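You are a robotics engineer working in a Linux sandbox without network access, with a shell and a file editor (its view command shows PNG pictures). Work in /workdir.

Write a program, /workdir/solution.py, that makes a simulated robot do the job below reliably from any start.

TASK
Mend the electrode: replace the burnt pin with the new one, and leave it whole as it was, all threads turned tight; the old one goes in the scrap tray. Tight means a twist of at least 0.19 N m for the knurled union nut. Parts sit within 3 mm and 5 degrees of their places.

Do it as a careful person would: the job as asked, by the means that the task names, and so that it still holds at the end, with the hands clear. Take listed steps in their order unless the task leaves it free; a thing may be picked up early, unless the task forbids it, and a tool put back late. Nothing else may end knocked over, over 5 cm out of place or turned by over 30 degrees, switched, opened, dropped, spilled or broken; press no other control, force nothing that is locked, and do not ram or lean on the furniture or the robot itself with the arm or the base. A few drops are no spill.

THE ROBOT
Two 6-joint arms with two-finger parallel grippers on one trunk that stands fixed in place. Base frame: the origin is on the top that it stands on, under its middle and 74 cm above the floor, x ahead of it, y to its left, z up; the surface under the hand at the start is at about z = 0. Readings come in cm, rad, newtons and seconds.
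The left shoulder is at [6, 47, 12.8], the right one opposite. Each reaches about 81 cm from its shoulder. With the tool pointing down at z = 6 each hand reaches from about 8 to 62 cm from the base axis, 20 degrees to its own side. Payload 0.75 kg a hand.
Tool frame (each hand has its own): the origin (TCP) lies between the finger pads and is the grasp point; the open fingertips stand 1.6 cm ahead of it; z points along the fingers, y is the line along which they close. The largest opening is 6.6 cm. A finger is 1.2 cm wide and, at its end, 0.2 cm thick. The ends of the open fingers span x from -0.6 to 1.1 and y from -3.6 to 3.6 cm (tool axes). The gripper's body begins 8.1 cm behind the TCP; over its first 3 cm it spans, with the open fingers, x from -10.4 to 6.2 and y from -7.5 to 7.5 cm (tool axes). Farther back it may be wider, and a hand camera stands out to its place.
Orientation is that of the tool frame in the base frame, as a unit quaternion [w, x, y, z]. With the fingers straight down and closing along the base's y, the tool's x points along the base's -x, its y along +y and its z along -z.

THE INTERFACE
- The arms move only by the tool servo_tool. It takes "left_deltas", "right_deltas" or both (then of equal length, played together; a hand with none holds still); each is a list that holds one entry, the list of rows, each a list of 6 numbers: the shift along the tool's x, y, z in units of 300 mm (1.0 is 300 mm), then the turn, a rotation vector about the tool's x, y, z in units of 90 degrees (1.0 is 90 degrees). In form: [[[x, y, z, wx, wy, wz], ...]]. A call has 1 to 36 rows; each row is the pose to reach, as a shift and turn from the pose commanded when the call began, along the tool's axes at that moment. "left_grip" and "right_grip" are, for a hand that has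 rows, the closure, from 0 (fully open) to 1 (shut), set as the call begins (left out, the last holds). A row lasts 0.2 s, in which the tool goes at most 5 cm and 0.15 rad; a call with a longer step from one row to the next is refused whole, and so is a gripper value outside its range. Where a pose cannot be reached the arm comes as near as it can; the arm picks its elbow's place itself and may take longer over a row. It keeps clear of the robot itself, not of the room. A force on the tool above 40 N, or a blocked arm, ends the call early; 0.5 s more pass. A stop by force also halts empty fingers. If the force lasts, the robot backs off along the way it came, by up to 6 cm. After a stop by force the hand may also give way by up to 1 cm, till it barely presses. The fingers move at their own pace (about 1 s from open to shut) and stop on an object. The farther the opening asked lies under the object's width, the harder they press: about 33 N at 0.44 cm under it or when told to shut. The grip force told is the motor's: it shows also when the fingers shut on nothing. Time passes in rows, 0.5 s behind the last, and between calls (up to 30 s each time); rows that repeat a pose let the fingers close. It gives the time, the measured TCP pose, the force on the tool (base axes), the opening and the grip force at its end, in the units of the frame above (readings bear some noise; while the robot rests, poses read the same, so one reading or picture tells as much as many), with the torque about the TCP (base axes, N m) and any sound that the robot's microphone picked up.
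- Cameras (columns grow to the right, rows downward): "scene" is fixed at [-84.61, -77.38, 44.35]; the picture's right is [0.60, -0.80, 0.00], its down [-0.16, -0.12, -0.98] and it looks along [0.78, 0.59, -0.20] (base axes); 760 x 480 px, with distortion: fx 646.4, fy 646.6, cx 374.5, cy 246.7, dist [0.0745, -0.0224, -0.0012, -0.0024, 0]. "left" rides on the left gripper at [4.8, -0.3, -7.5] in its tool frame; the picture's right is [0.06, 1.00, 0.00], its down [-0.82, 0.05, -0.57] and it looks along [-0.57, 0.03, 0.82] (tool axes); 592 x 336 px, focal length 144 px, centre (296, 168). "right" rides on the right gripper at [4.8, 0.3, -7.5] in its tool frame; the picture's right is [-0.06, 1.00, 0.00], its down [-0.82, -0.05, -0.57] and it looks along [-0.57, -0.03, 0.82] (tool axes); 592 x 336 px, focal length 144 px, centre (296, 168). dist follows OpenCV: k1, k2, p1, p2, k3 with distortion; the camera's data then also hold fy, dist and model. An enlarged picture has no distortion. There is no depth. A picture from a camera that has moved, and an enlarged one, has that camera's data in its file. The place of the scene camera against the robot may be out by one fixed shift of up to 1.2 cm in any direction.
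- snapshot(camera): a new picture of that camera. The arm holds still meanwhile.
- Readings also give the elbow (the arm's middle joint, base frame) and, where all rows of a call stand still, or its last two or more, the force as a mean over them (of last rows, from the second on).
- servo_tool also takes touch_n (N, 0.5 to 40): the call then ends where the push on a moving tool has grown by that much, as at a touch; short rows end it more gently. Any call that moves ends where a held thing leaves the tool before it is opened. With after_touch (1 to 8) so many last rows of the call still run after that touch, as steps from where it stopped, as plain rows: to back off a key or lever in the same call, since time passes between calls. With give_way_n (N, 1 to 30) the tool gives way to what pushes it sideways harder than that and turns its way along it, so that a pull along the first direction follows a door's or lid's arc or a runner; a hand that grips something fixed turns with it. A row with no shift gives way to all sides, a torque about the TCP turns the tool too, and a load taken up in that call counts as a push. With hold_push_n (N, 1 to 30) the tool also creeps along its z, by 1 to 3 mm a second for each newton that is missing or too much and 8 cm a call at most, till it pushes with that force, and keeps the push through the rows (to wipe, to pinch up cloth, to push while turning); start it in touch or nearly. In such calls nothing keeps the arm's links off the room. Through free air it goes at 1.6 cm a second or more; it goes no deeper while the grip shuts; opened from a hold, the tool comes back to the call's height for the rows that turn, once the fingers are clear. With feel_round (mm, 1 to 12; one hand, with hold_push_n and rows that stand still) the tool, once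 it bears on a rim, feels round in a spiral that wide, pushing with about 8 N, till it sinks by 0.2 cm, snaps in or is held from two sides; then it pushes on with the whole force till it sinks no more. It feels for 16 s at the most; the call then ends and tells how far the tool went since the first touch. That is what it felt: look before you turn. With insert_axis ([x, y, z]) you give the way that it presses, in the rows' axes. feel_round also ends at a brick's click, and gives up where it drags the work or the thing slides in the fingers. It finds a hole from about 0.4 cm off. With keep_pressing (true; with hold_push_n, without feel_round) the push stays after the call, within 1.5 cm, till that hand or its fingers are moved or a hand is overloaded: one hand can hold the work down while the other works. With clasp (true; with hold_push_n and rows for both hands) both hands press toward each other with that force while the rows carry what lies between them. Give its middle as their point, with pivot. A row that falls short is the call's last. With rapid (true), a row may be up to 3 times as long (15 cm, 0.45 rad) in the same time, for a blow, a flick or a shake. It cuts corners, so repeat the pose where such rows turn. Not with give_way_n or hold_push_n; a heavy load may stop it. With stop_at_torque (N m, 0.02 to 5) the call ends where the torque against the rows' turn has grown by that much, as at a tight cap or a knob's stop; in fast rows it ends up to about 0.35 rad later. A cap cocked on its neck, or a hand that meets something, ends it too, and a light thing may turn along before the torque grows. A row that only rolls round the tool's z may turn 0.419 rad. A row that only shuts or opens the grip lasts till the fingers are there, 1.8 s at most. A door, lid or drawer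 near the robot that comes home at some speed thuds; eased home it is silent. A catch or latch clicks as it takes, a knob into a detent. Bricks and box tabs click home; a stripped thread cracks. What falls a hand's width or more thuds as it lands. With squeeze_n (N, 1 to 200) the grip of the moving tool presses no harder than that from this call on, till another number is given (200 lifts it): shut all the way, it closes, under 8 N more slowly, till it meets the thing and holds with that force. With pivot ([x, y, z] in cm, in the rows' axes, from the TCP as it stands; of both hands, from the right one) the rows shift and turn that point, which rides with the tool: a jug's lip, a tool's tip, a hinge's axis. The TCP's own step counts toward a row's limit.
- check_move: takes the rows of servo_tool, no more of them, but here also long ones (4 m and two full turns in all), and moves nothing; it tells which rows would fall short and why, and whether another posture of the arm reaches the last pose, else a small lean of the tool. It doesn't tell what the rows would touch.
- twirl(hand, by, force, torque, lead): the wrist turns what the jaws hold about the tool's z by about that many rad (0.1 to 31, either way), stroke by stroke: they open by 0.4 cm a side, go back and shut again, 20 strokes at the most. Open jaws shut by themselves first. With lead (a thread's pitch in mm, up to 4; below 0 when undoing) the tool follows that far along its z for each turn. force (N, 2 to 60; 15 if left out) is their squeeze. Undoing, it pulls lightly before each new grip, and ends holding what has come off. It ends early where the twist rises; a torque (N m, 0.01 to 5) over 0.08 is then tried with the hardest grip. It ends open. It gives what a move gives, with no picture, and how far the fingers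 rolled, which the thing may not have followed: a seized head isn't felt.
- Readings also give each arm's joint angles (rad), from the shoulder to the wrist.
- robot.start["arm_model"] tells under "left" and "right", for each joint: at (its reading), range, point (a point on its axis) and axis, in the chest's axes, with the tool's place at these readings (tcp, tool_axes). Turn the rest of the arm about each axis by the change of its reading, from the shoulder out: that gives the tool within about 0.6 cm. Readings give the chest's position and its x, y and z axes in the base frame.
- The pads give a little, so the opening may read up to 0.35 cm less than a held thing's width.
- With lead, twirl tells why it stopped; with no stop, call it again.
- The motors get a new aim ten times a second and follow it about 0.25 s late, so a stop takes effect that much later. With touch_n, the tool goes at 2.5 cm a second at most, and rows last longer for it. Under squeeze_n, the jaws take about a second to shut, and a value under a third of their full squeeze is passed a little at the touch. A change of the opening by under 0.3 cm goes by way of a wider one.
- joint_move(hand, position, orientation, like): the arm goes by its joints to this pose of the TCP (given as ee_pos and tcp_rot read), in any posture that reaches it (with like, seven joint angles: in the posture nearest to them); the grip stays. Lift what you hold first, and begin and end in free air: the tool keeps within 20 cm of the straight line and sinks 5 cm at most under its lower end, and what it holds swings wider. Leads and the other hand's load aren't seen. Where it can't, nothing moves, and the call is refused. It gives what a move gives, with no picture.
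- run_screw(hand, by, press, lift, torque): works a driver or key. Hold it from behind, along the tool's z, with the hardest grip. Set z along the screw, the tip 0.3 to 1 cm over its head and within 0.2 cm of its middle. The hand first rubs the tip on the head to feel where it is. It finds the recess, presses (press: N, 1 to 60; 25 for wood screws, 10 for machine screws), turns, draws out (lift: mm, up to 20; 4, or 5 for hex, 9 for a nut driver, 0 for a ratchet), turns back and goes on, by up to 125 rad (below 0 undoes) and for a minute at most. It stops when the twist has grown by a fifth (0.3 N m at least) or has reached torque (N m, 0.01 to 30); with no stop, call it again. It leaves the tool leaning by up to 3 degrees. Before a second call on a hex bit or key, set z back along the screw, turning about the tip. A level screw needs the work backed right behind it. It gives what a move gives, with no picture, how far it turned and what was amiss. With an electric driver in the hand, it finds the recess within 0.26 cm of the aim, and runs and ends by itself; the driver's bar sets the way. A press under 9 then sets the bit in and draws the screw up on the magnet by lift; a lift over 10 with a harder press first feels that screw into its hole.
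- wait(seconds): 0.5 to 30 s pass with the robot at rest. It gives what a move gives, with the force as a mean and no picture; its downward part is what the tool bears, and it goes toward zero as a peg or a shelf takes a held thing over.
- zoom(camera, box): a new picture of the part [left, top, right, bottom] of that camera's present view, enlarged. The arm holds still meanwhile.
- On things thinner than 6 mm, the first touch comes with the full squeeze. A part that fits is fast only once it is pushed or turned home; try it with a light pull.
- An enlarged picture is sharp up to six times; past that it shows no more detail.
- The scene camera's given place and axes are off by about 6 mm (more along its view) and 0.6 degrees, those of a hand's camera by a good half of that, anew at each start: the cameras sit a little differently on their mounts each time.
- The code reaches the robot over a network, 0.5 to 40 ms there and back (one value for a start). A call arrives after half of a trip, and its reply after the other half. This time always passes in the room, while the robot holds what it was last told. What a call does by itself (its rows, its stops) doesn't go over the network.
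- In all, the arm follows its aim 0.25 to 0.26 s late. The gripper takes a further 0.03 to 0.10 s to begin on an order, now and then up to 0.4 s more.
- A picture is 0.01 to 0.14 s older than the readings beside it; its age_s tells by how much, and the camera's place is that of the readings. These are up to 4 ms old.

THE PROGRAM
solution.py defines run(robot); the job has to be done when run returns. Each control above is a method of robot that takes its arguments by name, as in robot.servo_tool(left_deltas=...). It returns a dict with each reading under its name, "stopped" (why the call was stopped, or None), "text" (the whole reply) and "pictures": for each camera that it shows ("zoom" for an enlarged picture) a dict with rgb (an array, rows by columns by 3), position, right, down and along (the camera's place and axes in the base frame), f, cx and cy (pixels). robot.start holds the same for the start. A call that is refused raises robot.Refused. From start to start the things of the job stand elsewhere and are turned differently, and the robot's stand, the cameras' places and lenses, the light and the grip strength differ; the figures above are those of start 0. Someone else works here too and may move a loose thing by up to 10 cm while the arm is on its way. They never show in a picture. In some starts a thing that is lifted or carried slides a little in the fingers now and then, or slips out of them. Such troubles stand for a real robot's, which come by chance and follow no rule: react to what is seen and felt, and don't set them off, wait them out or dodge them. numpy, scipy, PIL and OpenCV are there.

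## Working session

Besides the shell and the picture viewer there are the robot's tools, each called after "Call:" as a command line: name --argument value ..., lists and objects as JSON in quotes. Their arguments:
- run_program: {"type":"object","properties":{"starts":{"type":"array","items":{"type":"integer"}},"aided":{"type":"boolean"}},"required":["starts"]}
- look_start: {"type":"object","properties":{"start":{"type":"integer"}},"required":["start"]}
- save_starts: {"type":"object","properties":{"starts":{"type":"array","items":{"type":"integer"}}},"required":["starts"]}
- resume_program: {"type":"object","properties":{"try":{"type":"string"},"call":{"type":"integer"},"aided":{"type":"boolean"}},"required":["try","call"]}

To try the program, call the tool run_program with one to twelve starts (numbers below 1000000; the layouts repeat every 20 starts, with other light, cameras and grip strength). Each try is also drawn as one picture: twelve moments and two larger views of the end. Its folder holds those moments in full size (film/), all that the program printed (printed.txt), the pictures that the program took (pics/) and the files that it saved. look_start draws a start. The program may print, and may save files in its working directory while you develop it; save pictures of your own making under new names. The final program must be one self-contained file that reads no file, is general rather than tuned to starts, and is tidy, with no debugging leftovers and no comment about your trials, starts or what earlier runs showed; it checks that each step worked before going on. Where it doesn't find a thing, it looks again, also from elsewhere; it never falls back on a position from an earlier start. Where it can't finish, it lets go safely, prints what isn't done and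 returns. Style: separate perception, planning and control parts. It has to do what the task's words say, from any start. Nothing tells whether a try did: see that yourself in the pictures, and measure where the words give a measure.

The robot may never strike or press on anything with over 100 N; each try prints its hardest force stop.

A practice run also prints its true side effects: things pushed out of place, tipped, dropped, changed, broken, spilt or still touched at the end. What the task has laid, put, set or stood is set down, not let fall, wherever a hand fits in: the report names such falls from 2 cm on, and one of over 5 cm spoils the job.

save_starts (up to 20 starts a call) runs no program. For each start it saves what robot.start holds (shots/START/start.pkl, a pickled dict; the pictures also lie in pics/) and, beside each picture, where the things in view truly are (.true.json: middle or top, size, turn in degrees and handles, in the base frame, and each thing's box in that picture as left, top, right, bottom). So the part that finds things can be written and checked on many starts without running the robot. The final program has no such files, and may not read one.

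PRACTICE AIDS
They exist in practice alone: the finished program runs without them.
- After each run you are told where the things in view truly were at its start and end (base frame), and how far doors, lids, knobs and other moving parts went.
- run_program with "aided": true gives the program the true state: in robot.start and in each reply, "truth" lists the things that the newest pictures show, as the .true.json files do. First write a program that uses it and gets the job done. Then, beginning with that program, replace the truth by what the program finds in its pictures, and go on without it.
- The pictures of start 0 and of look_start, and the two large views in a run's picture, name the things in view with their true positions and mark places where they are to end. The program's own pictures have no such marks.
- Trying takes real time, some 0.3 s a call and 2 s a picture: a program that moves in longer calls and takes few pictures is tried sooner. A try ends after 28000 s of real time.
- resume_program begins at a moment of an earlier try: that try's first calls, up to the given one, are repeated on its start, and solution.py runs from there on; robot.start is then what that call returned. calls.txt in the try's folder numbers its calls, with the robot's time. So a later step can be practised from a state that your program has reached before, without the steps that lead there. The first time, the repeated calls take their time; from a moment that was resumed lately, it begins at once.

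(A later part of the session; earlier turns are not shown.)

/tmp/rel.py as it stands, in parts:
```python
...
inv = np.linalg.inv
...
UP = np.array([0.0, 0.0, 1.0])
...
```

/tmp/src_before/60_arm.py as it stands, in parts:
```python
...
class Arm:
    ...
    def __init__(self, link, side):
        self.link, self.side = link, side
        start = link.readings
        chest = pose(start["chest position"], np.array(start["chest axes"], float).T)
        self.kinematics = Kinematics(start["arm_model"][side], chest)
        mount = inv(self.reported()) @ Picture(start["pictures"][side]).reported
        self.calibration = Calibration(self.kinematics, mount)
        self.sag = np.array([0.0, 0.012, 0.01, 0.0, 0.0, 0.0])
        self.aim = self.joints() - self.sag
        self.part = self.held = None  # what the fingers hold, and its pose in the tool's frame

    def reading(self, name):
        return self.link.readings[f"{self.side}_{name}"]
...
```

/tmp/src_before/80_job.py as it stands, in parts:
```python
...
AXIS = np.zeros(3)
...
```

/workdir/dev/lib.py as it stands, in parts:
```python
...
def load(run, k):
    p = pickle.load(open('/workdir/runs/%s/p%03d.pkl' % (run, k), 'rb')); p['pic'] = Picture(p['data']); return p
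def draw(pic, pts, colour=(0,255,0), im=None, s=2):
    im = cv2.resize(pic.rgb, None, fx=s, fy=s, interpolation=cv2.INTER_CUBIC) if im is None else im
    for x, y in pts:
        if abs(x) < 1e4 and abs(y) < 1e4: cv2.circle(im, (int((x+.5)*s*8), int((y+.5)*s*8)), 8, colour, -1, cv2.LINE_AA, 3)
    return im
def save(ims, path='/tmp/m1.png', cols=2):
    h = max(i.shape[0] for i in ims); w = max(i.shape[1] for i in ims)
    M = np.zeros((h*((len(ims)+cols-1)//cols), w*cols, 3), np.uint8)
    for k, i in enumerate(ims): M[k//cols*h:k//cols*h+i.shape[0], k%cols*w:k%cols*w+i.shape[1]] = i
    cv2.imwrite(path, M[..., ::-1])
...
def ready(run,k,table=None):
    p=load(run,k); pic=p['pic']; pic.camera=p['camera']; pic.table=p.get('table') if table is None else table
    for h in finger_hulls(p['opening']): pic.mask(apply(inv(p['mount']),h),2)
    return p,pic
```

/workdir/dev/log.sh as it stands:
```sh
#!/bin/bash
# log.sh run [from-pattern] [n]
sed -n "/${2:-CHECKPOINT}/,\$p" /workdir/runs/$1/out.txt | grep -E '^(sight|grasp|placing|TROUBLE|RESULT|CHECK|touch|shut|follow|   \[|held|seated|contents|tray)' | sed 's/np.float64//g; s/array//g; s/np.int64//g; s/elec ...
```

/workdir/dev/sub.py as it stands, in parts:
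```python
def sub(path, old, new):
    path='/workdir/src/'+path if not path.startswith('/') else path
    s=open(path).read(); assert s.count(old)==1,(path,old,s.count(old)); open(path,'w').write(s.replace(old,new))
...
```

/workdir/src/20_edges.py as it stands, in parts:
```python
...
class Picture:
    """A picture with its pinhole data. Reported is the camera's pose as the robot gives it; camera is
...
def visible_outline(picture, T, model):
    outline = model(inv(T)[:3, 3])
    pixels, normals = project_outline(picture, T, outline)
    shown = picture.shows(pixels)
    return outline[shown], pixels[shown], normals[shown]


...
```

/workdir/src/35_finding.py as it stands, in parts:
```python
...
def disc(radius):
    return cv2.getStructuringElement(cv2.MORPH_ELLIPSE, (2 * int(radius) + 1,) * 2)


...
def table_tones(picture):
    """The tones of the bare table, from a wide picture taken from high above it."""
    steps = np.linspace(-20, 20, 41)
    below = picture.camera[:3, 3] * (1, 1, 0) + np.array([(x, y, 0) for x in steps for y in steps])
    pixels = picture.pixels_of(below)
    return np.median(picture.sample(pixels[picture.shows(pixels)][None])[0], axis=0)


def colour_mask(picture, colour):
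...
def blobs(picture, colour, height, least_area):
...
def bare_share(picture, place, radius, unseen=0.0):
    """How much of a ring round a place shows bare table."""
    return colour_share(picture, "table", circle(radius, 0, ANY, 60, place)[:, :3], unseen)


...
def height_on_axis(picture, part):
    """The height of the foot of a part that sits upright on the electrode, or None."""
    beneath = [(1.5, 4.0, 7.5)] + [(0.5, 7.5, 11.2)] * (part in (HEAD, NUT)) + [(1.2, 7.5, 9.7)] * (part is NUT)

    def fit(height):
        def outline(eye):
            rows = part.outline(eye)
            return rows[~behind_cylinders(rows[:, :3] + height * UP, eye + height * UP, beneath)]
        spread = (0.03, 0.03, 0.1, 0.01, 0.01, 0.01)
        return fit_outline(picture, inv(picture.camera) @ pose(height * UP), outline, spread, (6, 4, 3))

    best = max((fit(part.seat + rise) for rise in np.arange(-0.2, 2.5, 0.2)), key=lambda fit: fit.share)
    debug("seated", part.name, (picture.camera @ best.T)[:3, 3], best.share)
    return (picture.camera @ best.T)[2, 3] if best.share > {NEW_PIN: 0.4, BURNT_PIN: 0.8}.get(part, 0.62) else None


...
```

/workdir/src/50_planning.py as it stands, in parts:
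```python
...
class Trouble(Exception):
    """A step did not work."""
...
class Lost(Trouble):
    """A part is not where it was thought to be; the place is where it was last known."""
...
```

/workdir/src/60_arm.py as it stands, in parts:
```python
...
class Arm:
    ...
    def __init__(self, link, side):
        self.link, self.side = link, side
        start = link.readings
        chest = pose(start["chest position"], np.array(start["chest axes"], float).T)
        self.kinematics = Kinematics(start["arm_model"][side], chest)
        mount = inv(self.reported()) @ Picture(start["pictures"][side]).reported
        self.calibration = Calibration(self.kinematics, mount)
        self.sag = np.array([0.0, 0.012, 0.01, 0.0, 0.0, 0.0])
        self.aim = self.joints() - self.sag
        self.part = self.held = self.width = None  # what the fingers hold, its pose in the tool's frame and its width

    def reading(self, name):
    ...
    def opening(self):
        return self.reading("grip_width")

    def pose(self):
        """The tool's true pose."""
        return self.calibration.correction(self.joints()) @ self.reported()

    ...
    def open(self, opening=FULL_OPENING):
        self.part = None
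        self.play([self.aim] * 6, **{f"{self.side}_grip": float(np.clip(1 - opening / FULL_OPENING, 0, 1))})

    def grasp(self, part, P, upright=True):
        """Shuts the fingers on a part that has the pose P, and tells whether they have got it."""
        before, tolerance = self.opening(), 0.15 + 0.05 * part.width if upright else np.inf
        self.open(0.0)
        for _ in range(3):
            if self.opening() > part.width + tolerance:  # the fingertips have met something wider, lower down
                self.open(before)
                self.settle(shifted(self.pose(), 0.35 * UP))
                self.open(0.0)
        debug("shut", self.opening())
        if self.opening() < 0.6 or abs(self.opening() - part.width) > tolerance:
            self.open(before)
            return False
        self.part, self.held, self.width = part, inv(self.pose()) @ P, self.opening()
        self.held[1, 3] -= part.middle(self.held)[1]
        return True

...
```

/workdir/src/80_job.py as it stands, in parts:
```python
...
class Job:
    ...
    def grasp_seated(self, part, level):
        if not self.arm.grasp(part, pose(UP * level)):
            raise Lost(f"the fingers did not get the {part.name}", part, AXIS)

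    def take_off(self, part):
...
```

```bash
cd /workdir; python3 - <<'E'
import glob,re,collections
import numpy as np
D=collections.defaultdict(list)
for f in sorted(glob.glob('runs/02[3-9]_*/out.txt')+glob.glob('runs/03*/out.txt')):
    L=open(f).read().split('\n')
    last=''
    for i,l in enumerate(L):
        if l.startswith('TROUBLE'): last='T'
        if l.startswith(('  foot','screw')): last='F'
        if l.startswith('CHECK'): last='C'
        m=re.match(r'seated (.*) \[(.*)\] ([\d.]+)',l)
        if m: D[(m.group(1),last=='F')].append((round(float(m.group(3)),2),float(m.group(2).split()[2])))
for k in sorted(D): print(k,len(D[k]),sorted(D[k])[:6],'...',sorted(D[k])[-6:], 'z',min(z for s,z in D[k]),max(z for s,z in D[k]))
E
```

```text
('burnt pin', False) 16 [(0.51, 5.22), (0.51, 5.74), (0.51, 6.04), (0.52, 5.63), (0.55, 5.29), (0.56, 5.6)] ... [(0.58, 5.74), (0.6, 5.14), (0.6, 5.23), (0.61, 5.36), (0.62, 5.62), (0.62, 6.04)] z 5.14 6.6
('electrode head', False) 26 [(0.34, 6.74), (0.4, 6.92), (0.42, 6.77), (0.44, 6.73), (0.45, 6.8), (0.45, 7.36)] ... [(0.78, 6.99), (0.81, 7.04), (0.81, 7.07), (0.81, 7.18), (0.82, 7.06), (0.83, 7.0)] z 6.73 7.39
('electrode head', True) 24 [(0.79, 7.01), (0.8, 6.94), (0.82, 7.03), (0.82, 7.06), (0.83, 6.94), (0.83, 7.06)] ... [(0.89, 7.02), (0.89, 7.08), (0.9, 6.99), (0.9, 7.03), (0.9, 7.03), (0.93, 7.01)] z 6.94 7.1
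('new pin', False) 17 [(0.2, 5.9), (0.2, 5.91), (0.2, 5.93), (0.21, 5.83), (0.22, 5.73), (0.22, 5.84)] ... [(0.32, 5.35), (0.34, 5.56), (0.35, 6.46), (0.39, 5.18), (0.43, 5.22), (0.44, 5.24)] z 5.18 6.46
('new pin', True) 24 [(0.5, 5.56), (0.53, 5.55), (0.55, 5.78), (0.56, 5.45), (0.56, 5.45), (0.57, 5.43)] ... [(0.68, 5.47), (0.68, 5.48), (0.69, 5.47), (0.71, 5.47), (0.73, 5.65), (0.74, 5.65)] z 5.43 5.78
('union nut', False) 21 [(0.26, 6.36), (0.26, 6.41), (0.27, 7.2), (0.3, 7.61), (0.31, 6.41), (0.32, 6.42)] ... [(0.39, 6.99), (0.4, 7.25), (0.41, 7.58), (0.5, 6.55), (0.82, 7.29), (0.85, 7.29)] z 6.33 7.64
('union nut', True) 24 [(0.74, 6.66), (0.75, 6.66), (0.78, 6.62), (0.81, 6.66), (0.81, 6.66), (0.81, 6.69)] ... [(0.85, 6.71), (0.86, 6.67), (0.86, 6.7), (0.87, 6.61), (0.92, 6.73), (0.94, 6.69)] z 6.61 6.73
```

```bash
cd /workdir; python3 - <<'E'
exec(open('dev/sub.py').read())
sub('80_job.py','''        if not self.arm.grasp(part, pose(UP * level)):
            raise Lost(f"the fingers did not get the {part.name}", part, AXIS)
''','''        """Grasps a part on the electrode. Fingers that shut too far show that it is not there."""
        if self.arm.grasp(part, pose(UP * level)):
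            return
        if self.arm.width > part.width:
            raise Lost(f"the fingers did not get the {part.name}", part, AXIS)
        del self.on_electrode[part]
        raise Trouble(f"the {part.name} is not on the electrode")
''')
sub('60_arm.py','''        if self.opening() < 0.6 or abs(self.opening() - part.width) > tolerance:
            self.open(before)
            return False
        self.part, self.held, self.width = part, inv(self.pose()) @ P, self.opening()
''','''        self.width = self.opening()
        if self.width < 0.6 or abs(self.width - part.width) > tolerance:
            self.open(before)
            return False
        self.part, self.held = part, inv(self.pose()) @ P
''')
sub('60_arm.py','''        self.part = self.held = self.width = None  # what the fingers hold, its pose in the tool's frame and its width
''','''        self.part = self.held = None  # what the fingers hold, and its pose in the tool's frame
        self.width = None             # the opening at which they last shut on something
''')
sub('35_finding.py','BURNT_PIN: 0.8}','BURNT_PIN: 0.7}')
E
dev/build.sh
```

```text
(no output)
```

Call:
run_program --starts '[208,94,240,241,242,243,244,245,246,247,248,249]' --aided true

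```text
start 208: the program ran to its end; ended at 794 s after 369 calls; force stops 0; side effects: none; picture: runs/032_start208/film.png
truly, at the start (base frame, cm): new pin middle [11.5, -4.1, 2.9], turned 36.0 degrees; electrode head middle [23.0, -10.0, 8.4], turned -90.0 degrees; knurled union nut middle [23.0, -10.0, 7.7], turned -90.0 degrees; burnt pin middle [23.0, -10.0, 8.4], turned -90.0 degrees; scrap tray top [23.5, 12.5, 0.4], turned -87.0 degrees; leaflet middle [48.9, -14.7, 13.3], turned -105.0 degrees; scrap tray middle [23.5, 12.5, 1.5], turned -87.0 degrees; pin stand middle [22.5, -26.5, 1.0], turned -90.0 degrees
truly, at the end (base frame, cm): new pin middle [23.0, -10.0, 8.4], turned 0.0 degrees; electrode head middle [23.0, -10.0, 8.4], turned -17.0 degrees; knurled union nut middle [23.0, -10.0, 7.7], turned 49.0 degrees; burnt pin middle [23.4, 10.4, 1.1], turned 45.0 degrees; scrap tray top [23.5, 12.5, 0.4], turned -87.0 degrees; pin stand middle [22.5, -26.5, 1.0], turned -90.0 degrees; leaflet middle [48.9, -14.7, 13.3], turned -105.0 degrees; scrap tray middle [23.5, 12.5, 1.5], turned -87.0 degrees
The union nut is tight: the wrist read 0.46 N m.
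The electrode is mended.

start 94: the program ran to its end; ended at 887 s after 428 calls; force stops 0; side effects: none; picture: runs/032_start94/film.png
truly, at the start (base frame, cm): new pin middle [6.1, 8.6, 2.9], turned 3.0 degrees; electrode head middle [13.0, 0.0, 8.4], turned -90.0 degrees; knurled union nut middle [13.0, 0.0, 7.7], turned -90.0 degrees; burnt pin middle [13.0, 0.0, 8.4], turned -90.0 degrees; scrap tray top [13.5, 22.5, 0.4], turned -87.0 degrees; scrap tray middle [13.5, 22.5, 1.5], turned -87.0 degrees
truly, at the end (base frame, cm): new pin middle [13.0, 0.0, 8.4], turned 27.0 degrees; electrode head middle [13.0, 0.0, 8.4], turned -95.0 degrees; knurled union nut middle [13.0, 0.0, 7.7], turned 51.0 degrees; burnt pin middle [13.3, 20.9, 1.1], turned 50.0 degrees; scrap tray top [13.5, 22.5, 0.4], turned -87.0 degrees; pin stand middle [12.5, -16.5, 1.0], turned -90.0 degrees; scrap tray middle [13.5, 22.5, 1.5], turned -87.0 degrees; leaflet middle [47.1, -10.6, 13.3], turned -79.0 degrees
Trouble: the electrode head slipped out of the fingers.
The union nut is tight: the wrist read 0.67 N m.
The electrode is mended.

start 240: the program ran to its end; ended at 800 s after 367 calls; force stops 0; side effects: none; picture: runs/032_start240/film.png
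truly, at the start (base frame, cm): new pin middle [18.1, -18.8, 2.9], turned -79.0 degrees; electrode head middle [8.0, -10.0, 8.4], turned -90.0 degrees; knurled union nut middle [8.0, -10.0, 7.7], turned -90.0 degrees; burnt pin middle [8.0, -10.0, 8.4], turned -90.0 degrees; pin stand middle [7.5, -26.5, 1.0], turned -90.0 degrees
truly, at the end (base frame, cm): new pin middle [8.0, -10.0, 8.4], turned -177.0 degrees; electrode head middle [8.0, -10.0, 8.4], turned -87.0 degrees; knurled union nut middle [8.0, -10.0, 7.7], turned 42.0 degrees; burnt pin middle [8.3, 10.1, 1.1], turned 127.0 degrees; scrap tray top [8.5, 12.5, 0.4], turned -87.0 degrees; pin stand middle [7.5, -26.5, 1.0], turned -90.0 degrees; leaflet middle [33.1, -1.5, 13.3], turned -91.0 degrees; scrap tray middle [8.5, 12.5, 1.5], turned -87.0 degrees
The union nut is tight: the wrist read 0.57 N m.
The electrode is mended.

start 241: the program ran to its end; ended at 797 s after 386 calls; force stops 0; side effects: none; picture: runs/032_start241/film.png
truly, at the start (base frame, cm): new pin middle [22.1, -18.8, 2.9], turned 74.0 degrees; electrode head middle [13.0, -5.0, 8.4], turned -90.0 degrees; knurled union nut middle [13.0, -5.0, 7.7], turned -90.0 degrees; burnt pin middle [13.0, -5.0, 8.4], turned -90.0 degrees; leaflet middle [45.1, 1.0, 13.3], turned -92.0 degrees; scrap tray middle [13.5, 17.5, 1.5], turned -87.0 degrees; pin stand middle [12.5, -21.5, 1.0], turned -90.0 degrees
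truly, at the end (base frame, cm): new pin middle [13.0, -5.0, 8.4], turned 94.0 degrees; electrode head middle [13.0, -5.0, 8.4], turned 161.0 degrees; knurled union nut middle [13.0, -5.0, 7.7], turned -116.0 degrees; burnt pin middle [13.2, 15.1, 1.1], turned 14.0 degrees; scrap tray top [13.5, 17.5, 0.4], turned -87.0 degrees; pin stand middle [12.5, -21.5, 1.0], turned -90.0 degrees; scrap tray middle [13.5, 17.5, 1.5], turned -87.0 degrees; leaflet middle [45.1, 1.0, 13.3], turned -92.0 degrees
Trouble: the electrode head is no longer where it was.
The union nut is tight: the wrist read 0.45 N m.
The electrode is mended.

start 242: the program ran to its end; ended at 327 s after 181 calls; force stops 0; side effects: none; picture: runs/032_start242/film.png
truly, at the start (base frame, cm): new pin middle [22.8, -8.3, 2.9], turned 165.0 degrees; electrode head middle [13.0, -10.0, 8.4], turned -90.0 degrees; knurled union nut middle [13.0, -10.0, 7.7], turned -90.0 degrees; burnt pin middle [13.0, -10.0, 8.4], turned -90.0 degrees; scrap tray top [13.5, 12.5, 0.4], turned -87.0 degrees; leaflet middle [40.8, -8.4, 13.3], turned -91.0 degrees
truly, at the end (base frame, cm): new pin middle [22.8, -8.3, 2.9], turned 165.0 degrees; electrode head middle [13.0, -10.0, 8.4], turned -90.0 degrees; knurled union nut middle [13.0, -10.0, 7.7], turned -90.0 degrees; burnt pin middle [13.0, -10.0, 8.4], turned -90.0 degrees; scrap tray top [13.5, 12.5, 0.4], turned -87.0 degrees; leaflet middle [40.8, -8.4, 13.3], turned -91.0 degrees; scrap tray middle [13.5, 12.5, 1.5], turned -87.0 degrees
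Trouble: the welder was not found.
Trouble: the welder was not found.
Trouble: the welder was not found.
Trouble: the welder was not found.
Trouble: the welder was not found.
Trouble: the welder was not found.
Trouble: the welder was not found.
Trouble: the welder was not found.
Trouble: the welder was not found.
Trouble: the welder was not found.
Not done: finding the welder, measuring the welder's place, taking off the union nut, taking off the head, scrapping the burnt pin, fitting the new pin, fitting the head, tightening the union nut.

start 243: the program ran to its end; ended at 930 s after 479 calls; force stops 0; side effects: none; picture: runs/032_start243/film.png
truly, at the start (base frame, cm): new pin middle [8.2, -33.5, 2.9], turned -41.0 degrees; electrode head middle [8.0, -10.0, 8.4], turned -90.0 degrees; knurled union nut middle [8.0, -10.0, 7.7], turned -90.0 degrees; burnt pin middle [8.0, -10.0, 8.4], turned -90.0 degrees; scrap tray top [8.5, 12.5, 0.4], turned -87.0 degrees; pin stand middle [7.5, -26.5, 1.0], turned -90.0 degrees
truly, at the end (base frame, cm): new pin middle [8.0, -10.0, 8.4], turned -51.0 degrees; electrode head middle [8.0, -10.0, 8.4], turned -19.0 degrees; knurled union nut middle [8.0, -10.0, 7.7], turned 53.0 degrees; burnt pin middle [8.2, 10.3, 1.1], turned 11.0 degrees; scrap tray top [8.5, 12.5, 0.4], turned -87.0 degrees; pin stand middle [7.5, -26.5, 1.0], turned -90.0 degrees; scrap tray middle [8.5, 12.5, 1.5], turned -87.0 degrees; leaflet middle [42.8, 0.2, 13.3], turned -91.0 degrees
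Trouble: the new pin is no longer where it was.
Trouble: the right arm fell short of its goal.
Trouble: the right arm fell short of its goal.
Trouble: the right arm fell short of its goal.
Trouble: the new pin is no longer where it was.
Trouble: the right arm fell short of its goal.
Trouble: the right arm fell short of its goal.
Trouble: the right arm fell short of its goal.
The union nut is tight: the wrist read 0.47 N m.
The electrode is mended.

start 244: the program ran to its end; ended at 804 s after 378 calls; force stops 0; side effects: none; picture: runs/032_start244/film.png
truly, at the start (base frame, cm): new pin middle [3.9, -26.7, 2.9], turned -141.0 degrees; electrode head middle [13.0, -10.0, 8.4], turned -90.0 degrees; knurled union nut middle [13.0, -10.0, 7.7], turned -90.0 degrees; burnt pin middle [13.0, -10.0, 8.4], turned -90.0 degrees; scrap tray top [13.5, 12.5, 0.4], turned -87.0 degrees; pin stand middle [12.5, -26.5, 1.0], turned -90.0 degrees
truly, at the end (base frame, cm): new pin middle [13.0, -10.0, 8.4], turned -157.0 degrees; electrode head middle [13.0, -10.0, 8.4], turned -95.0 degrees; knurled union nut middle [13.0, -10.0, 7.7], turned 56.0 degrees; burnt pin middle [13.0, 10.3, 1.1], turned 3.0 degrees; scrap tray top [13.5, 12.5, 0.4], turned -87.0 degrees; pin stand middle [12.5, -26.5, 1.0], turned -90.0 degrees; leaflet middle [44.4, -7.1, 13.3], turned -69.0 degrees; scrap tray middle [13.5, 12.5, 1.5], turned -87.0 degrees
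Trouble: the electrode head is no longer where it was.
The union nut is tight: the wrist read 0.64 N m.
The electrode is mended.

start 245: the program ran to its end; ended at 812 s after 377 calls; force stops 0; side effects: none; picture: runs/032_start245/film.png
truly, at the start (base frame, cm): new pin middle [1.6, -22.3, 2.9], turned -176.0 degrees; electrode head middle [8.0, -10.0, 8.4], turned -90.0 degrees; knurled union nut middle [8.0, -10.0, 7.7], turned -90.0 degrees; burnt pin middle [8.0, -10.0, 8.4], turned -90.0 degrees; leaflet middle [38.1, -13.9, 13.3], turned -107.0 degrees; pin stand middle [7.5, -26.5, 1.0], turned -90.0 degrees
truly, at the end (base frame, cm): new pin middle [8.0, -10.0, 8.4], turned 169.0 degrees; electrode head middle [8.0, -10.0, 8.4], turned -110.0 degrees; knurled union nut middle [8.0, -10.0, 7.7], turned 42.0 degrees; burnt pin middle [8.0, 10.3, 1.1], turned 12.0 degrees; scrap tray top [8.5, 12.5, 0.4], turned -87.0 degrees; pin stand middle [7.5, -26.5, 1.0], turned -90.0 degrees; leaflet middle [38.1, -13.9, 13.3], turned -107.0 degrees; scrap tray middle [8.5, 12.5, 1.5], turned -87.0 degrees
Trouble: the electrode head is no longer where it was.
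The union nut is tight: the wrist read 0.62 N m.
The electrode is mended.

start 246: the program ran to its end; ended at 805 s after 377 calls; force stops 0; side effects: none; picture: runs/032_start246/film.png
truly, at the start (base frame, cm): new pin middle [21.6, -22.5, 2.9], turned -117.0 degrees; electrode head middle [13.0, -10.0, 8.4], turned -90.0 degrees; knurled union nut middle [13.0, -10.0, 7.7], turned -90.0 degrees; burnt pin middle [13.0, -10.0, 8.4], turned -90.0 degrees; scrap tray top [13.5, 12.5, 0.4], turned -87.0 degrees; pin stand middle [12.5, -26.5, 1.0], turned -90.0 degrees; leaflet middle [40.9, -10.6, 13.3], turned -84.0 degrees
truly, at the end (base frame, cm): new pin middle [13.0, -10.0, 8.4], turned -93.0 degrees; electrode head middle [13.0, -10.0, 8.4], turned -51.0 degrees; knurled union nut middle [13.0, -10.0, 7.7], turned 58.0 degrees; burnt pin middle [13.5, 10.5, 1.1], turned 24.0 degrees; scrap tray top [13.5, 12.5, 0.4], turned -87.0 degrees; pin stand middle [12.5, -26.5, 1.0], turned -90.0 degrees; leaflet middle [40.9, -10.6, 13.3], turned -84.0 degrees; scrap tray middle [13.5, 12.5, 1.5], turned -87.0 degrees
The union nut is tight: the wrist read 0.61 N m.
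The electrode is mended.

start 247: the program ran to its end; ended at 891 s after 418 calls; force stops 0; side effects: none; picture: runs/032_start247/film.png
truly, at the start (base frame, cm): new pin middle [17.3, -19.6, 2.9], turned 48.0 degrees; electrode head middle [13.0, 0.0, 8.4], turned -90.0 degrees; knurled union nut middle [13.0, 0.0, 7.7], turned -90.0 degrees; burnt pin middle [13.0, 0.0, 8.4], turned -90.0 degrees; leaflet middle [37.9, -1.8, 13.3], turned -71.0 degrees; scrap tray middle [13.5, 22.5, 1.5], turned -87.0 degrees; pin stand middle [12.5, -16.5, 1.0], turned -90.0 degrees
truly, at the end (base frame, cm): new pin middle [13.0, 0.0, 8.4], turned 67.0 degrees; electrode head middle [13.0, 0.0, 8.4], turned 7.0 degrees; knurled union nut middle [13.0, 0.0, 7.7], turned 45.0 degrees; burnt pin middle [13.7, 21.1, 1.1], turned 80.0 degrees; scrap tray top [13.5, 22.5, 0.4], turned -87.0 degrees; leaflet middle [37.9, -1.8, 13.3], turned -71.0 degrees; pin stand middle [12.5, -16.5, 1.0], turned -90.0 degrees; scrap tray middle [13.5, 22.5, 1.5], turned -87.0 degrees
Trouble: the electrode head is no longer where it was.
The union nut is tight: the wrist read 0.75 N m.
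The electrode is mended.

start 248: the program ran to its end; ended at 792 s after 374 calls; force stops 0; side effects: none; picture: runs/032_start248/film.png
truly, at the start (base frame, cm): new pin middle [11.5, -4.1, 2.9], turned 36.0 degrees; electrode head middle [23.0, -10.0, 8.4], turned -90.0 degrees; knurled union nut middle [23.0, -10.0, 7.7], turned -90.0 degrees; burnt pin middle [23.0, -10.0, 8.4], turned -90.0 degrees; scrap tray top [23.5, 12.5, 0.4], turned -87.0 degrees; leaflet middle [48.9, -14.6, 13.3], turned -105.0 degrees; scrap tray middle [23.5, 12.5, 1.5], turned -87.0 degrees; pin stand middle [22.5, -26.5, 1.0], turned -90.0 degrees
truly, at the end (base frame, cm): new pin middle [23.0, -10.0, 8.4], turned 21.0 degrees; electrode head middle [23.0, -10.0, 8.4], turned -6.0 degrees; knurled union nut middle [23.0, -10.0, 7.7], turned 50.0 degrees; burnt pin middle [23.2, 10.5, 1.1], turned 28.0 degrees; scrap tray top [23.5, 12.5, 0.4], turned -87.0 degrees; pin stand middle [22.5, -26.5, 1.0], turned -90.0 degrees; leaflet middle [48.9, -14.6, 13.3], turned -105.0 degrees; scrap tray middle [23.5, 12.5, 1.5], turned -87.0 degrees
The union nut is tight: the wrist read 0.56 N m.
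The electrode is mended.

start 249: the program ran to its end; ended at 819 s after 390 calls; force stops 0; side effects: none; picture: runs/032_start249/film.png
truly, at the start (base frame, cm): new pin middle [7.5, -16.7, 2.9], turned -116.0 degrees; electrode head middle [23.0, -10.0, 8.4], turned -90.0 degrees; knurled union nut middle [23.0, -10.0, 7.7], turned -90.0 degrees; burnt pin middle [23.0, -10.0, 8.4], turned -90.0 degrees; scrap tray top [23.5, 12.5, 0.4], turned -87.0 degrees; scrap tray middle [23.5, 12.5, 1.5], turned -87.0 degrees; pin stand middle [22.5, -26.5, 1.0], turned -90.0 degrees; leaflet middle [56.0, -1.8, 13.3], turned -91.0 degrees
truly, at the end (base frame, cm): new pin middle [23.0, -10.0, 8.4], turned -137.0 degrees; electrode head middle [23.0, -10.0, 8.4], turned -44.0 degrees; knurled union nut middle [23.0, -10.0, 7.7], turned 48.0 degrees; burnt pin middle [22.9, 10.5, 1.1], turned -2.0 degrees; scrap tray top [23.5, 12.5, 0.4], turned -87.0 degrees; pin stand middle [22.5, -26.5, 1.0], turned -90.0 degrees; scrap tray middle [23.5, 12.5, 1.5], turned -87.0 degrees; leaflet middle [56.0, -1.8, 13.3], turned -91.0 degrees
The union nut is tight: the wrist read 0.63 N m.
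The electrode is mended.
```

```bash
cd /workdir; head -30 runs/032_start242/out.txt | cut -c1-200; cat > dev/v6.py <<'E'
exec(open('/workdir/dev/lib.py').read())
run=sys.argv[1]; ims=[]
for k in map(int,sys.argv[2:]):
    p,pic=ready(run,k); print(k,pic.table)
    ims+= [pic.rgb, np.dstack([colour_mask(pic,'metal')*255,colour_mask(pic,'table')*120,pic.masked*120]).astype(np.uint8)]
    print([(b.place.round(1),round(b.area,1),round(bare_share(pic,b.place,10.),2)) for b in blobs(pic,'metal',5.0,5)])
save(ims)
E
python3 dev/v6.py 032_start242 1 2 3
```

```text
CHECKPOINT 1 parking the idle arm
  pic 0 call 3
fingers 1.0 [ 0.08  0.16 -0.13  0.   -0.   -0.  ] 0.5
  pic 1 call 4
  pic 2 call 6
  pic 3 call 7
welder 0.339 59 [ 0.52  0.7  -2.36 -7.53 -7.24  1.45]
  pic 4 call 9
  pic 5 call 11
  pic 6 call 12
welder 0.296 74 [ 0.34  0.25  0.05  7.12 -6.83  2.13]
  pic 7 call 14
  pic 8 call 16
  pic 9 call 17
welder 0.473 70 [  0.24  -0.02  -0.74 -10.99   1.74   2.16]
  pic 10 call 19
TROUBLE the welder was not found 33.2
  pic 11 call 21
  pic 12 call 23
  pic 13 call 25
  pic 14 call 26
welder 0.319 60 [ 0.43  0.34 -0.99 -7.15 -6.79  2.01]
  pic 15 call 28
  pic 16 call 30
  pic 17 call 31
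welder 0.353 72 [ 0.36  0.47 -0.36  6.28 -8.72  3.32]
  pic 18 call 33
  pic 19 call 35
TROUBLE the welder was not found 56.9
  pic 20 call 37
1 [4.977 0.077 0.091]
[(array([53.8,  9.2,  5. ]), np.float64(19.4), np.float64(0.0)), (array([30.7, -7.9,  5. ]), np.float64(23.9), np.float64(0.4)), (array([ 29.5, -19.6,   5. ]), np.float64(16.5), np.float64(0.54)), (array([ 19.7, -69.9,   5. ]), np.float64(203.2), np.float64(0.4)), (array([ 9.2, -8.7,  5. ]), np.float64(7.6), np.float64(1.0))]
2 [4.977 0.077 0.091]
[(array([54.5, 30.6,  5. ]), np.float64(46.9), np.float64(0.02)), (array([32.8, -4.8,  5. ]), np.float64(19.0), np.float64(0.23)), (array([ 31.4, -19.7,   5. ]), np.float64(25.1), np.float64(0.57)), (array([ 7.5, -2.6,  5. ]), np.float64(7.9), np.float64(0.98)), (array([10.1, -8. ,  5. ]), np.float64(32.4), np.float64(0.85))]
3 [4.977 0.077 0.091]
[(array([ 0.3, 12.8,  5. ]), np.float64(7.9), np.float64(0.52)), (array([11.2,  0.9,  5. ]), np.float64(17.7), np.float64(0.11)), (array([-0. , -0.2,  5. ]), np.float64(22.9), np.float64(0.51))]
```

View /tmp/m1.png

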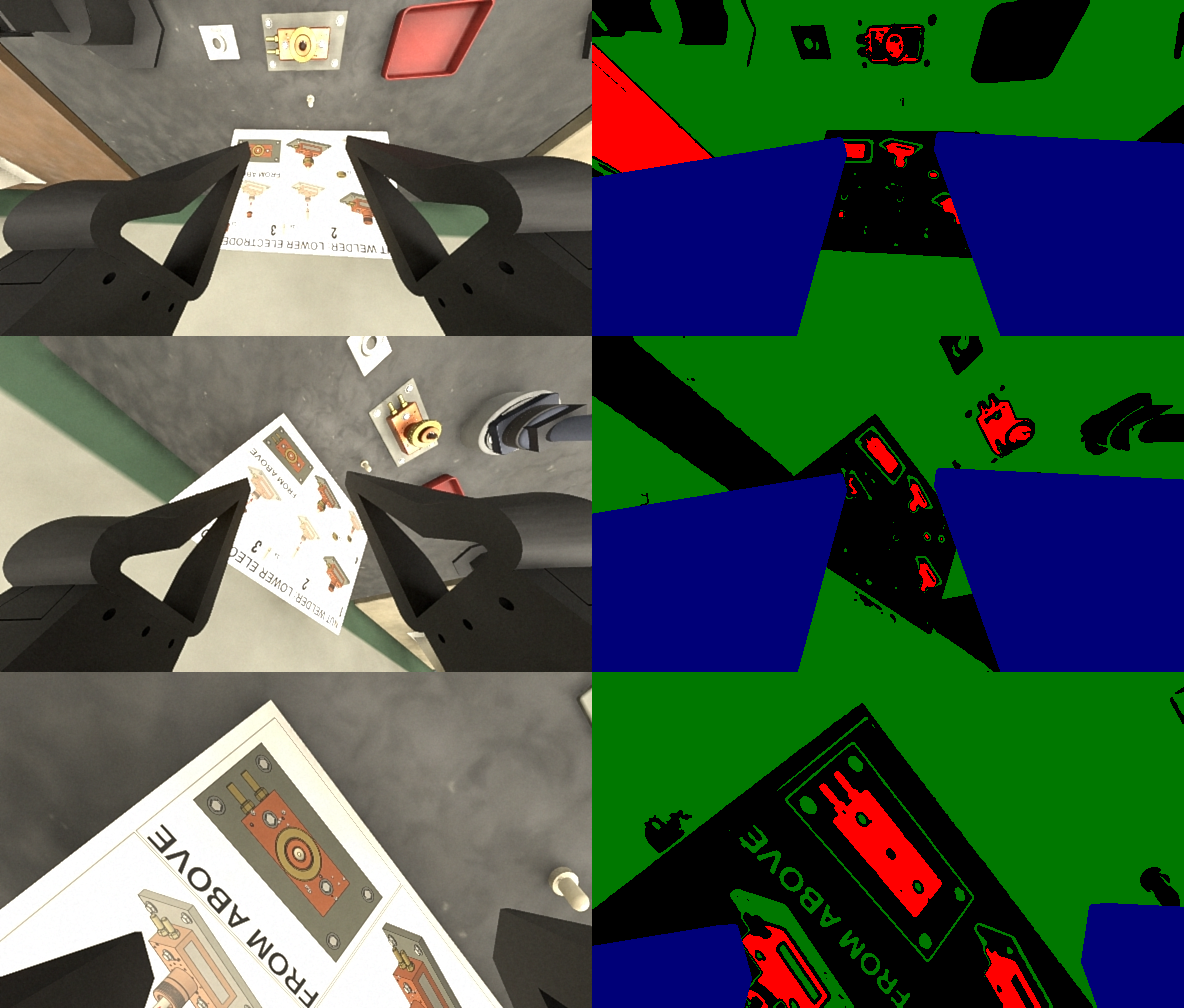

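```bash
cd /workdir; cat > dev/v7.py <<'E'
exec(open('/workdir/dev/lib.py').read())
import os
res={}
for d in sorted(glob.glob('/workdir/runs/0*')):
    run=d.split('/')[-1]
    try: p=load(run,1)
    except Exception: continue
    if p.get('table') is not None: res[int(run.split('start')[1])]=(p['table'],run)
o=sorted(res.values(),key=lambda r:r[0][0])
print(len(o)); 
for t,r in o[:6]+o[-10:]: print(r,t,np.exp(t[0])-12)
T=np.array([t for t,_ in o]); print(T.min(0),T.max(0),T.std(0))
p,pic=ready('032_start242',1)
c=pic.rgb[5:80,260:360]; ims=[cv2.resize(c,None,fx=6,fy=6,interpolation=0)]
print(pic.rgb[45,285],pic.rgb[35,320],pic.rgb[55,320],pic.rgb[40,294],pic.rgb[18,300])
p,pic=ready('032_start242',2); ims.append(cv2.resize(pic.rgb[40:135,350:460],None,fx=5,fy=5,interpolation=0))
save(ims)
E
python3 dev/v7.py
```

```text
84
027_start143 [4.319 0.037 0.051] 63.085815
026_start90 [ 4.335 -0.013  0.047] 64.346
020_start83 [4.381 0.132 0.132] 67.91144
032_start245 [4.386 0.029 0.045] 68.30684
032_start248 [4.405 0.084 0.085] 69.86155
023_start108 [4.426 0.    0.029] 71.636246
025_start122 [4.668 0.09  0.076] 94.43696
026_start86 [4.67  0.003 0.067] 94.735916
014_start57 [ 4.677 -0.079 -0.019] 95.43311
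023_start106 [4.679 0.026 0.031] 95.61877
023_start107 [ 4.68  -0.048  0.009] 95.74143
027_start144 [4.683 0.065 0.094] 96.078674
027_start145 [ 4.724 -0.     0.021] 100.578674
021_start97 [ 4.734 -0.06   0.029] 101.80078
023_start101 [ 4.764 -0.047 -0.01 ] 105.25146
032_start242 [4.977 0.077 0.091] 133.06522
[ 4.319 -0.123 -0.044] [4.977 0.212 0.165] [0.102 0.066 0.038]
[255 254 253] [255 255 196] [255 255 226] [255 255 182] [192 183 159]
```

View /tmp/m1.png

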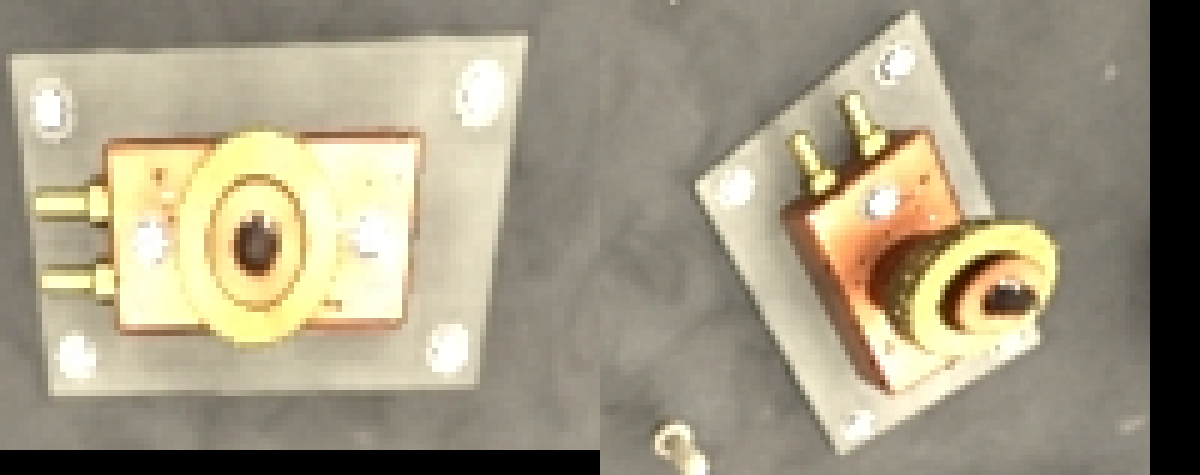

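Call:
save_starts --starts '[1000,1001,1002,1003,1004,1005,1006,1007,1008,1009,1010,1011,1012,1013,1014,1015,1016,1017,1018,242]'

```text
shots/1000: start.pkl, pics/000_scene.true.json, pics/000_right.true.json, pics/000_left.true.json
shots/1001: start.pkl, pics/000_scene.true.json, pics/000_right.true.json, pics/000_left.true.json
shots/1002: start.pkl, pics/000_scene.true.json, pics/000_right.true.json, pics/000_left.true.json
shots/1003: start.pkl, pics/000_scene.true.json, pics/000_right.true.json, pics/000_left.true.json
shots/1004: start.pkl, pics/000_scene.true.json, pics/000_right.true.json, pics/000_left.true.json
shots/1005: start.pkl, pics/000_scene.true.json, pics/000_right.true.json, pics/000_left.true.json
shots/1006: start.pkl, pics/000_scene.true.json, pics/000_right.true.json, pics/000_left.true.json
shots/1007: start.pkl, pics/000_scene.true.json, pics/000_right.true.json, pics/000_left.true.json
shots/1008: start.pkl, pics/000_scene.true.json, pics/000_right.true.json, pics/000_left.true.json
shots/1009: start.pkl, pics/000_scene.true.json, pics/000_right.true.json, pics/000_left.true.json
shots/1010: start.pkl, pics/000_scene.true.json, pics/000_right.true.json, pics/000_left.true.json
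shots/1011: start.pkl, pics/000_scene.true.json, pics/000_right.true.json, pics/000_left.true.json
shots/1012: start.pkl, pics/000_scene.true.json, pics/000_right.true.json, pics/000_left.true.json
shots/1013: start.pkl, pics/000_scene.true.json, pics/000_right.true.json, pics/000_left.true.json
shots/1014: start.pkl, pics/000_scene.true.json, pics/000_right.true.json, pics/000_left.true.json
shots/1015: start.pkl, pics/000_scene.true.json, pics/000_right.true.json, pics/000_left.true.json
shots/1016: start.pkl, pics/000_scene.true.json, pics/000_right.true.json, pics/000_left.true.json
shots/1017: start.pkl, pics/000_scene.true.json, pics/000_right.true.json, pics/000_left.true.json
shots/1018: start.pkl, pics/000_scene.true.json, pics/000_right.true.json, pics/000_left.true.json
shots/242: start.pkl, pics/000_scene.true.json, pics/000_right.true.json, pics/000_left.true.json
```

```bash
cd /workdir; cat > dev/v8.py <<'E'
exec(open('/workdir/dev/lib.py').read())
import os
res=[]
for d in glob.glob('/workdir/shots/*'):
    s=int(d.split('/')[-1]); st=pickle.load(open(d+'/start.pkl','rb')); pic=Picture(st['pictures']['right'])
    t=table_tones(pic); g=pic.rgb.astype(float).mean(2)
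    m=colour_mask_t=None
    pic.table=t; m=cv2.erode(colour_mask(pic,'table'),disc(4))>0; m[140:]=0
    noise=np.std((g-cv2.GaussianBlur(g,(0,0),1.5))[m])
    gx=np.hypot(cv2.Sobel(g,-1,1,0),cv2.Sobel(g,-1,0,1)); gb=cv2.GaussianBlur(g,(0,0),2); gxb=np.hypot(cv2.Sobel(gb,-1,1,0),cv2.Sobel(gb,-1,0,1))
    sharp=np.percentile(gx,99.5)/np.percentile(gxb,99.5)
    res.append((s,*t,noise,sharp,pic.rgb))
for k,n in enumerate(('bright','red','yellow','noise','sharp')):
    o=sorted(res,key=lambda r:r[k+1]); print(n,[(r[0],round(float(r[k+1]),2)) for r in o[:4]+o[-4:]])
print(len(res))
E
python3 dev/v8.py
```

```text
bright [(11, 4.28), (15, 4.34), (1011, 4.34), (12, 4.37), (18, 4.66), (4, 4.72), (1007, 4.75), (242, 4.94)]
red [(12, -0.13), (1000, -0.11), (1017, -0.08), (11, -0.04), (1005, 0.11), (1004, 0.12), (1001, 0.13), (1013, 0.14)]
yellow [(1000, -0.01), (1, -0.01), (1017, -0.0), (2, 0.01), (7, 0.1), (1001, 0.1), (1011, 0.11), (16, 0.12)]
noise [(1, 1.13), (5, 1.13), (6, 1.16), (9, 1.2), (1013, 2.56), (1014, 2.73), (15, 2.9), (1007, 2.96)]
sharp [(9, 1.68), (19, 1.86), (1018, 1.89), (17, 1.89), (1008, 3.17), (8, 3.3), (1007, 3.32), (1010, 3.49)]
40
```

```bash
cd /workdir; grep -n "TROUBLE" runs/032_start243/out.txt; dev/log.sh 032_start243 "scrapping the burnt" 50 | cut -c1-230
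```

```text
150:TROUBLE the new pin is no longer where it was 354.9
162:TROUBLE the right arm fell short of its goal 368.2
170:TROUBLE the right arm fell short of its goal 378.6
178:TROUBLE the right arm fell short of its goal 388.8
195:TROUBLE the new pin is no longer where it was 407.2
207:TROUBLE the right arm fell short of its goal 420.8
218:TROUBLE the right arm fell short of its goal 433.3
230:TROUBLE the right arm fell short of its goal 446.1
CHECKPOINT 152 scrapping the burnt pin
sight new pin (([ -0.06, -23.52,   0.02]), 0, (0.73))
grasp 0.214 [ -0.02 -23.31   4.42] turn -0.026 lean 0.0 open 6.6
follow new pin [ -0.08 -23.49   0.13] 0.823 0.836
follow new pin [  0.05 -22.95  -0.03] 0.283 0.816
TROUBLE the new pin is no longer where it was 354.9
sight new pin (([ -0.02, -23.51,   0.03]), 0, (0.73))
grasp 0.414 [ -0.1  -23.31   4.43] turn 29.555 lean 0.0 open 6.6
follow new pin [ -0.12 -23.47   0.13] 0.85 0.75
   [176 servo_tool] None | right hand out of reach, approached as far as the arm can: row 8 (row 8: the arm would meet the robot's body; short by 0.5 cm and 0.017 rad)
TROUBLE the right arm fell short of its goal 368.2
sight new pin (([ -0.04, -23.47,   0.03]), 0, (0.72))
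grasp 0.414 [  0.09 -23.3    4.43] turn -29.629 lean 0.0 open 6.6
   [184 servo_tool] None | right hand out of reach, approached as far as the arm can: row 4 (row 4: the arm would meet the robot's body; short by 0.6 cm and 0.017 rad)
TROUBLE the right arm fell short of its goal 378.6
sight new pin (([ -0.05, -23.47,   0.02]), 0, (0.72))
grasp 0.614 [ -0.21 -23.32   4.42] turn 59.25 lean 0.0 open 6.6
   [192 servo_tool] None | right hand out of reach, approached as far as the arm can: row 1 (row 1: the arm would meet the robot's body; short by 0.4 cm and 0.017 rad)
TROUBLE the right arm fell short of its goal 388.8
sight new pin (([ -0.04, -23.5 ,   0.03]), 0, (0.72))
grasp 1.714 [ -0.01 -23.28   4.43] turn -0.05 lean 0.0 open 6.6
follow new pin [ -0.07 -23.51   0.13] 0.839 0.779
follow new pin [  0.05 -22.96  -0.07] 0.296 0.701
TROUBLE the new pin is no longer where it was 407.2
sight new pin (([ -0.03, -23.48,   0.03]), 0, (0.73))
grasp 1.914 [ -0.11 -23.28   4.43] turn 29.549 lean 0.0 open 6.6
follow new pin [ -0.09 -23.46   0.12] 0.848 0.801
   [215 servo_tool] None | right hand out of reach, approached as far as the arm can: row 8 (row 8: the arm would meet the robot's body; short by 0.4 cm and 0.017 rad)
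TROUBLE the right arm fell short of its goal 420.8
sight new pin (([ -0.01, -23.48,   0.02]), 0, (0.73))
grasp 0.614 [  0.17 -23.4    4.42] turn -59.335 lean 0.0 open 6.6
   [221 servo_tool] None | right hand out of reach, approached as far as the arm can: row 13 (row 13: the arm would meet the robot's body; short by 0.5 cm and 0.087 rad)
   [222 servo_tool] None | right hand out of reach, approached as far as the arm can: row 2 (row 2: the arm would meet the robot's body; short by 0.6 cm and 0.087 rad)
   [223 servo_tool] None | right hand out of reach, approached as far as the arm can: row 2 (row 2: the arm would meet the robot's body; short by 0.6 cm and 0.087 rad)
   [225 servo_tool] None | right hand out of reach, approached as far as the arm can: row 1 (row 1: the arm would meet the robot's body; short by 0.5 cm and 0.017 rad)
TROUBLE the right arm fell short of its goal 433.3
sight new pin (([ -0.03, -23.53,   0.02]), 0, (0.73))
grasp 1.914 [  0.09 -23.36   4.42] turn -29.636 lean 0.0 open 6.6
follow new pin [ -0.04 -23.48   0.13] 0.857 0.841
   [235 servo_tool] None | right hand out of reach, approached as far as the arm can: row 2 (row 2: the arm would meet the robot's body; short by 0.8 cm and 0.035 rad)
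TROUBLE the right arm fell short of its goal 446.1
sight new pin (([ -0.03, -23.49,   0.04]), 0, (0.71))
grasp 2.614 [ -0.08 -22.84   4.28] turn 14.32 lean -18.0 open 6.6
placing 0 -18 0 -10.163 [11. -9.  0.]
follow new pin [ -0.1  -23.48   0.02] 0.657 0.896
follow new pin [ -0.11 -23.43   0.04] 0.688 0.871
shut 0.85
placing 0 -18 0 -10.163 [11. -9.  0.]
held new pin 0.633 0.763 [0.   0.   0.35]
sight new pin (([11.1, -8.9,  0. ]), 0, (0.73))
```

```bash
cd /workdir; sed -n 138,150p runs/032_start243/out.txt | cut -c1-150; cat > dev/v9.py <<'E'
exec(open('/workdir/dev/lib.py').read())
run=sys.argv[1]; part=globals()[sys.argv[2]]; P=pose([float(v) for v in sys.argv[3].split(',')]); ims=[]
for k in map(int,sys.argv[4:]):
    p,pic=ready(run,k)
    o,px,_=visible_outline(pic,inv(pic.camera)@P,part.outline)
    ims+= [pic.rgb,draw(pic,px,s=1)]
save(ims)
E
n=$(sed -n 138,150p runs/032_start243/out.txt | grep '  pic' | awk '{print $2}' | tail -2 | tr '\n' ' '); python3 dev/v9.py 032_start243 NEW_PIN " -0.06,-23.5,0.02" $n
```

```text
sight new pin (array([ -0.06, -23.52,   0.02]), 0, np.float64(0.73))
  pic 32 call 159
grasp 0.214 [ -0.02 -23.31   4.42] turn -0.026 lean 0.0 open 6.6
glide [ -0.02 -23.31   8.57] miss [0.05 0.19 0.33] [ 1.13 -0.22 -0.03]
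glide [ -0.02 -23.31   8.57] miss [-0.04  0.07  0.07] [ 0.29  0.03 -0.1 ]
  sag [-0.4   1.07  7.08  4.66 -0.85  0.66]
  pic 33 call 164
follow new pin [ -0.08 -23.49   0.13] 0.823 0.836
glide [ -0.04 -23.27   4.42] miss [-0.05  0.03 -0.01] [-0.1   0.25  0.21]
  sag [-1.19  2.87  6.23  6.96 -0.4  -3.29]
  pic 34 call 166
follow new pin [  0.05 -22.95  -0.03] 0.283 0.816
TROUBLE the new pin is no longer where it was 354.9
```

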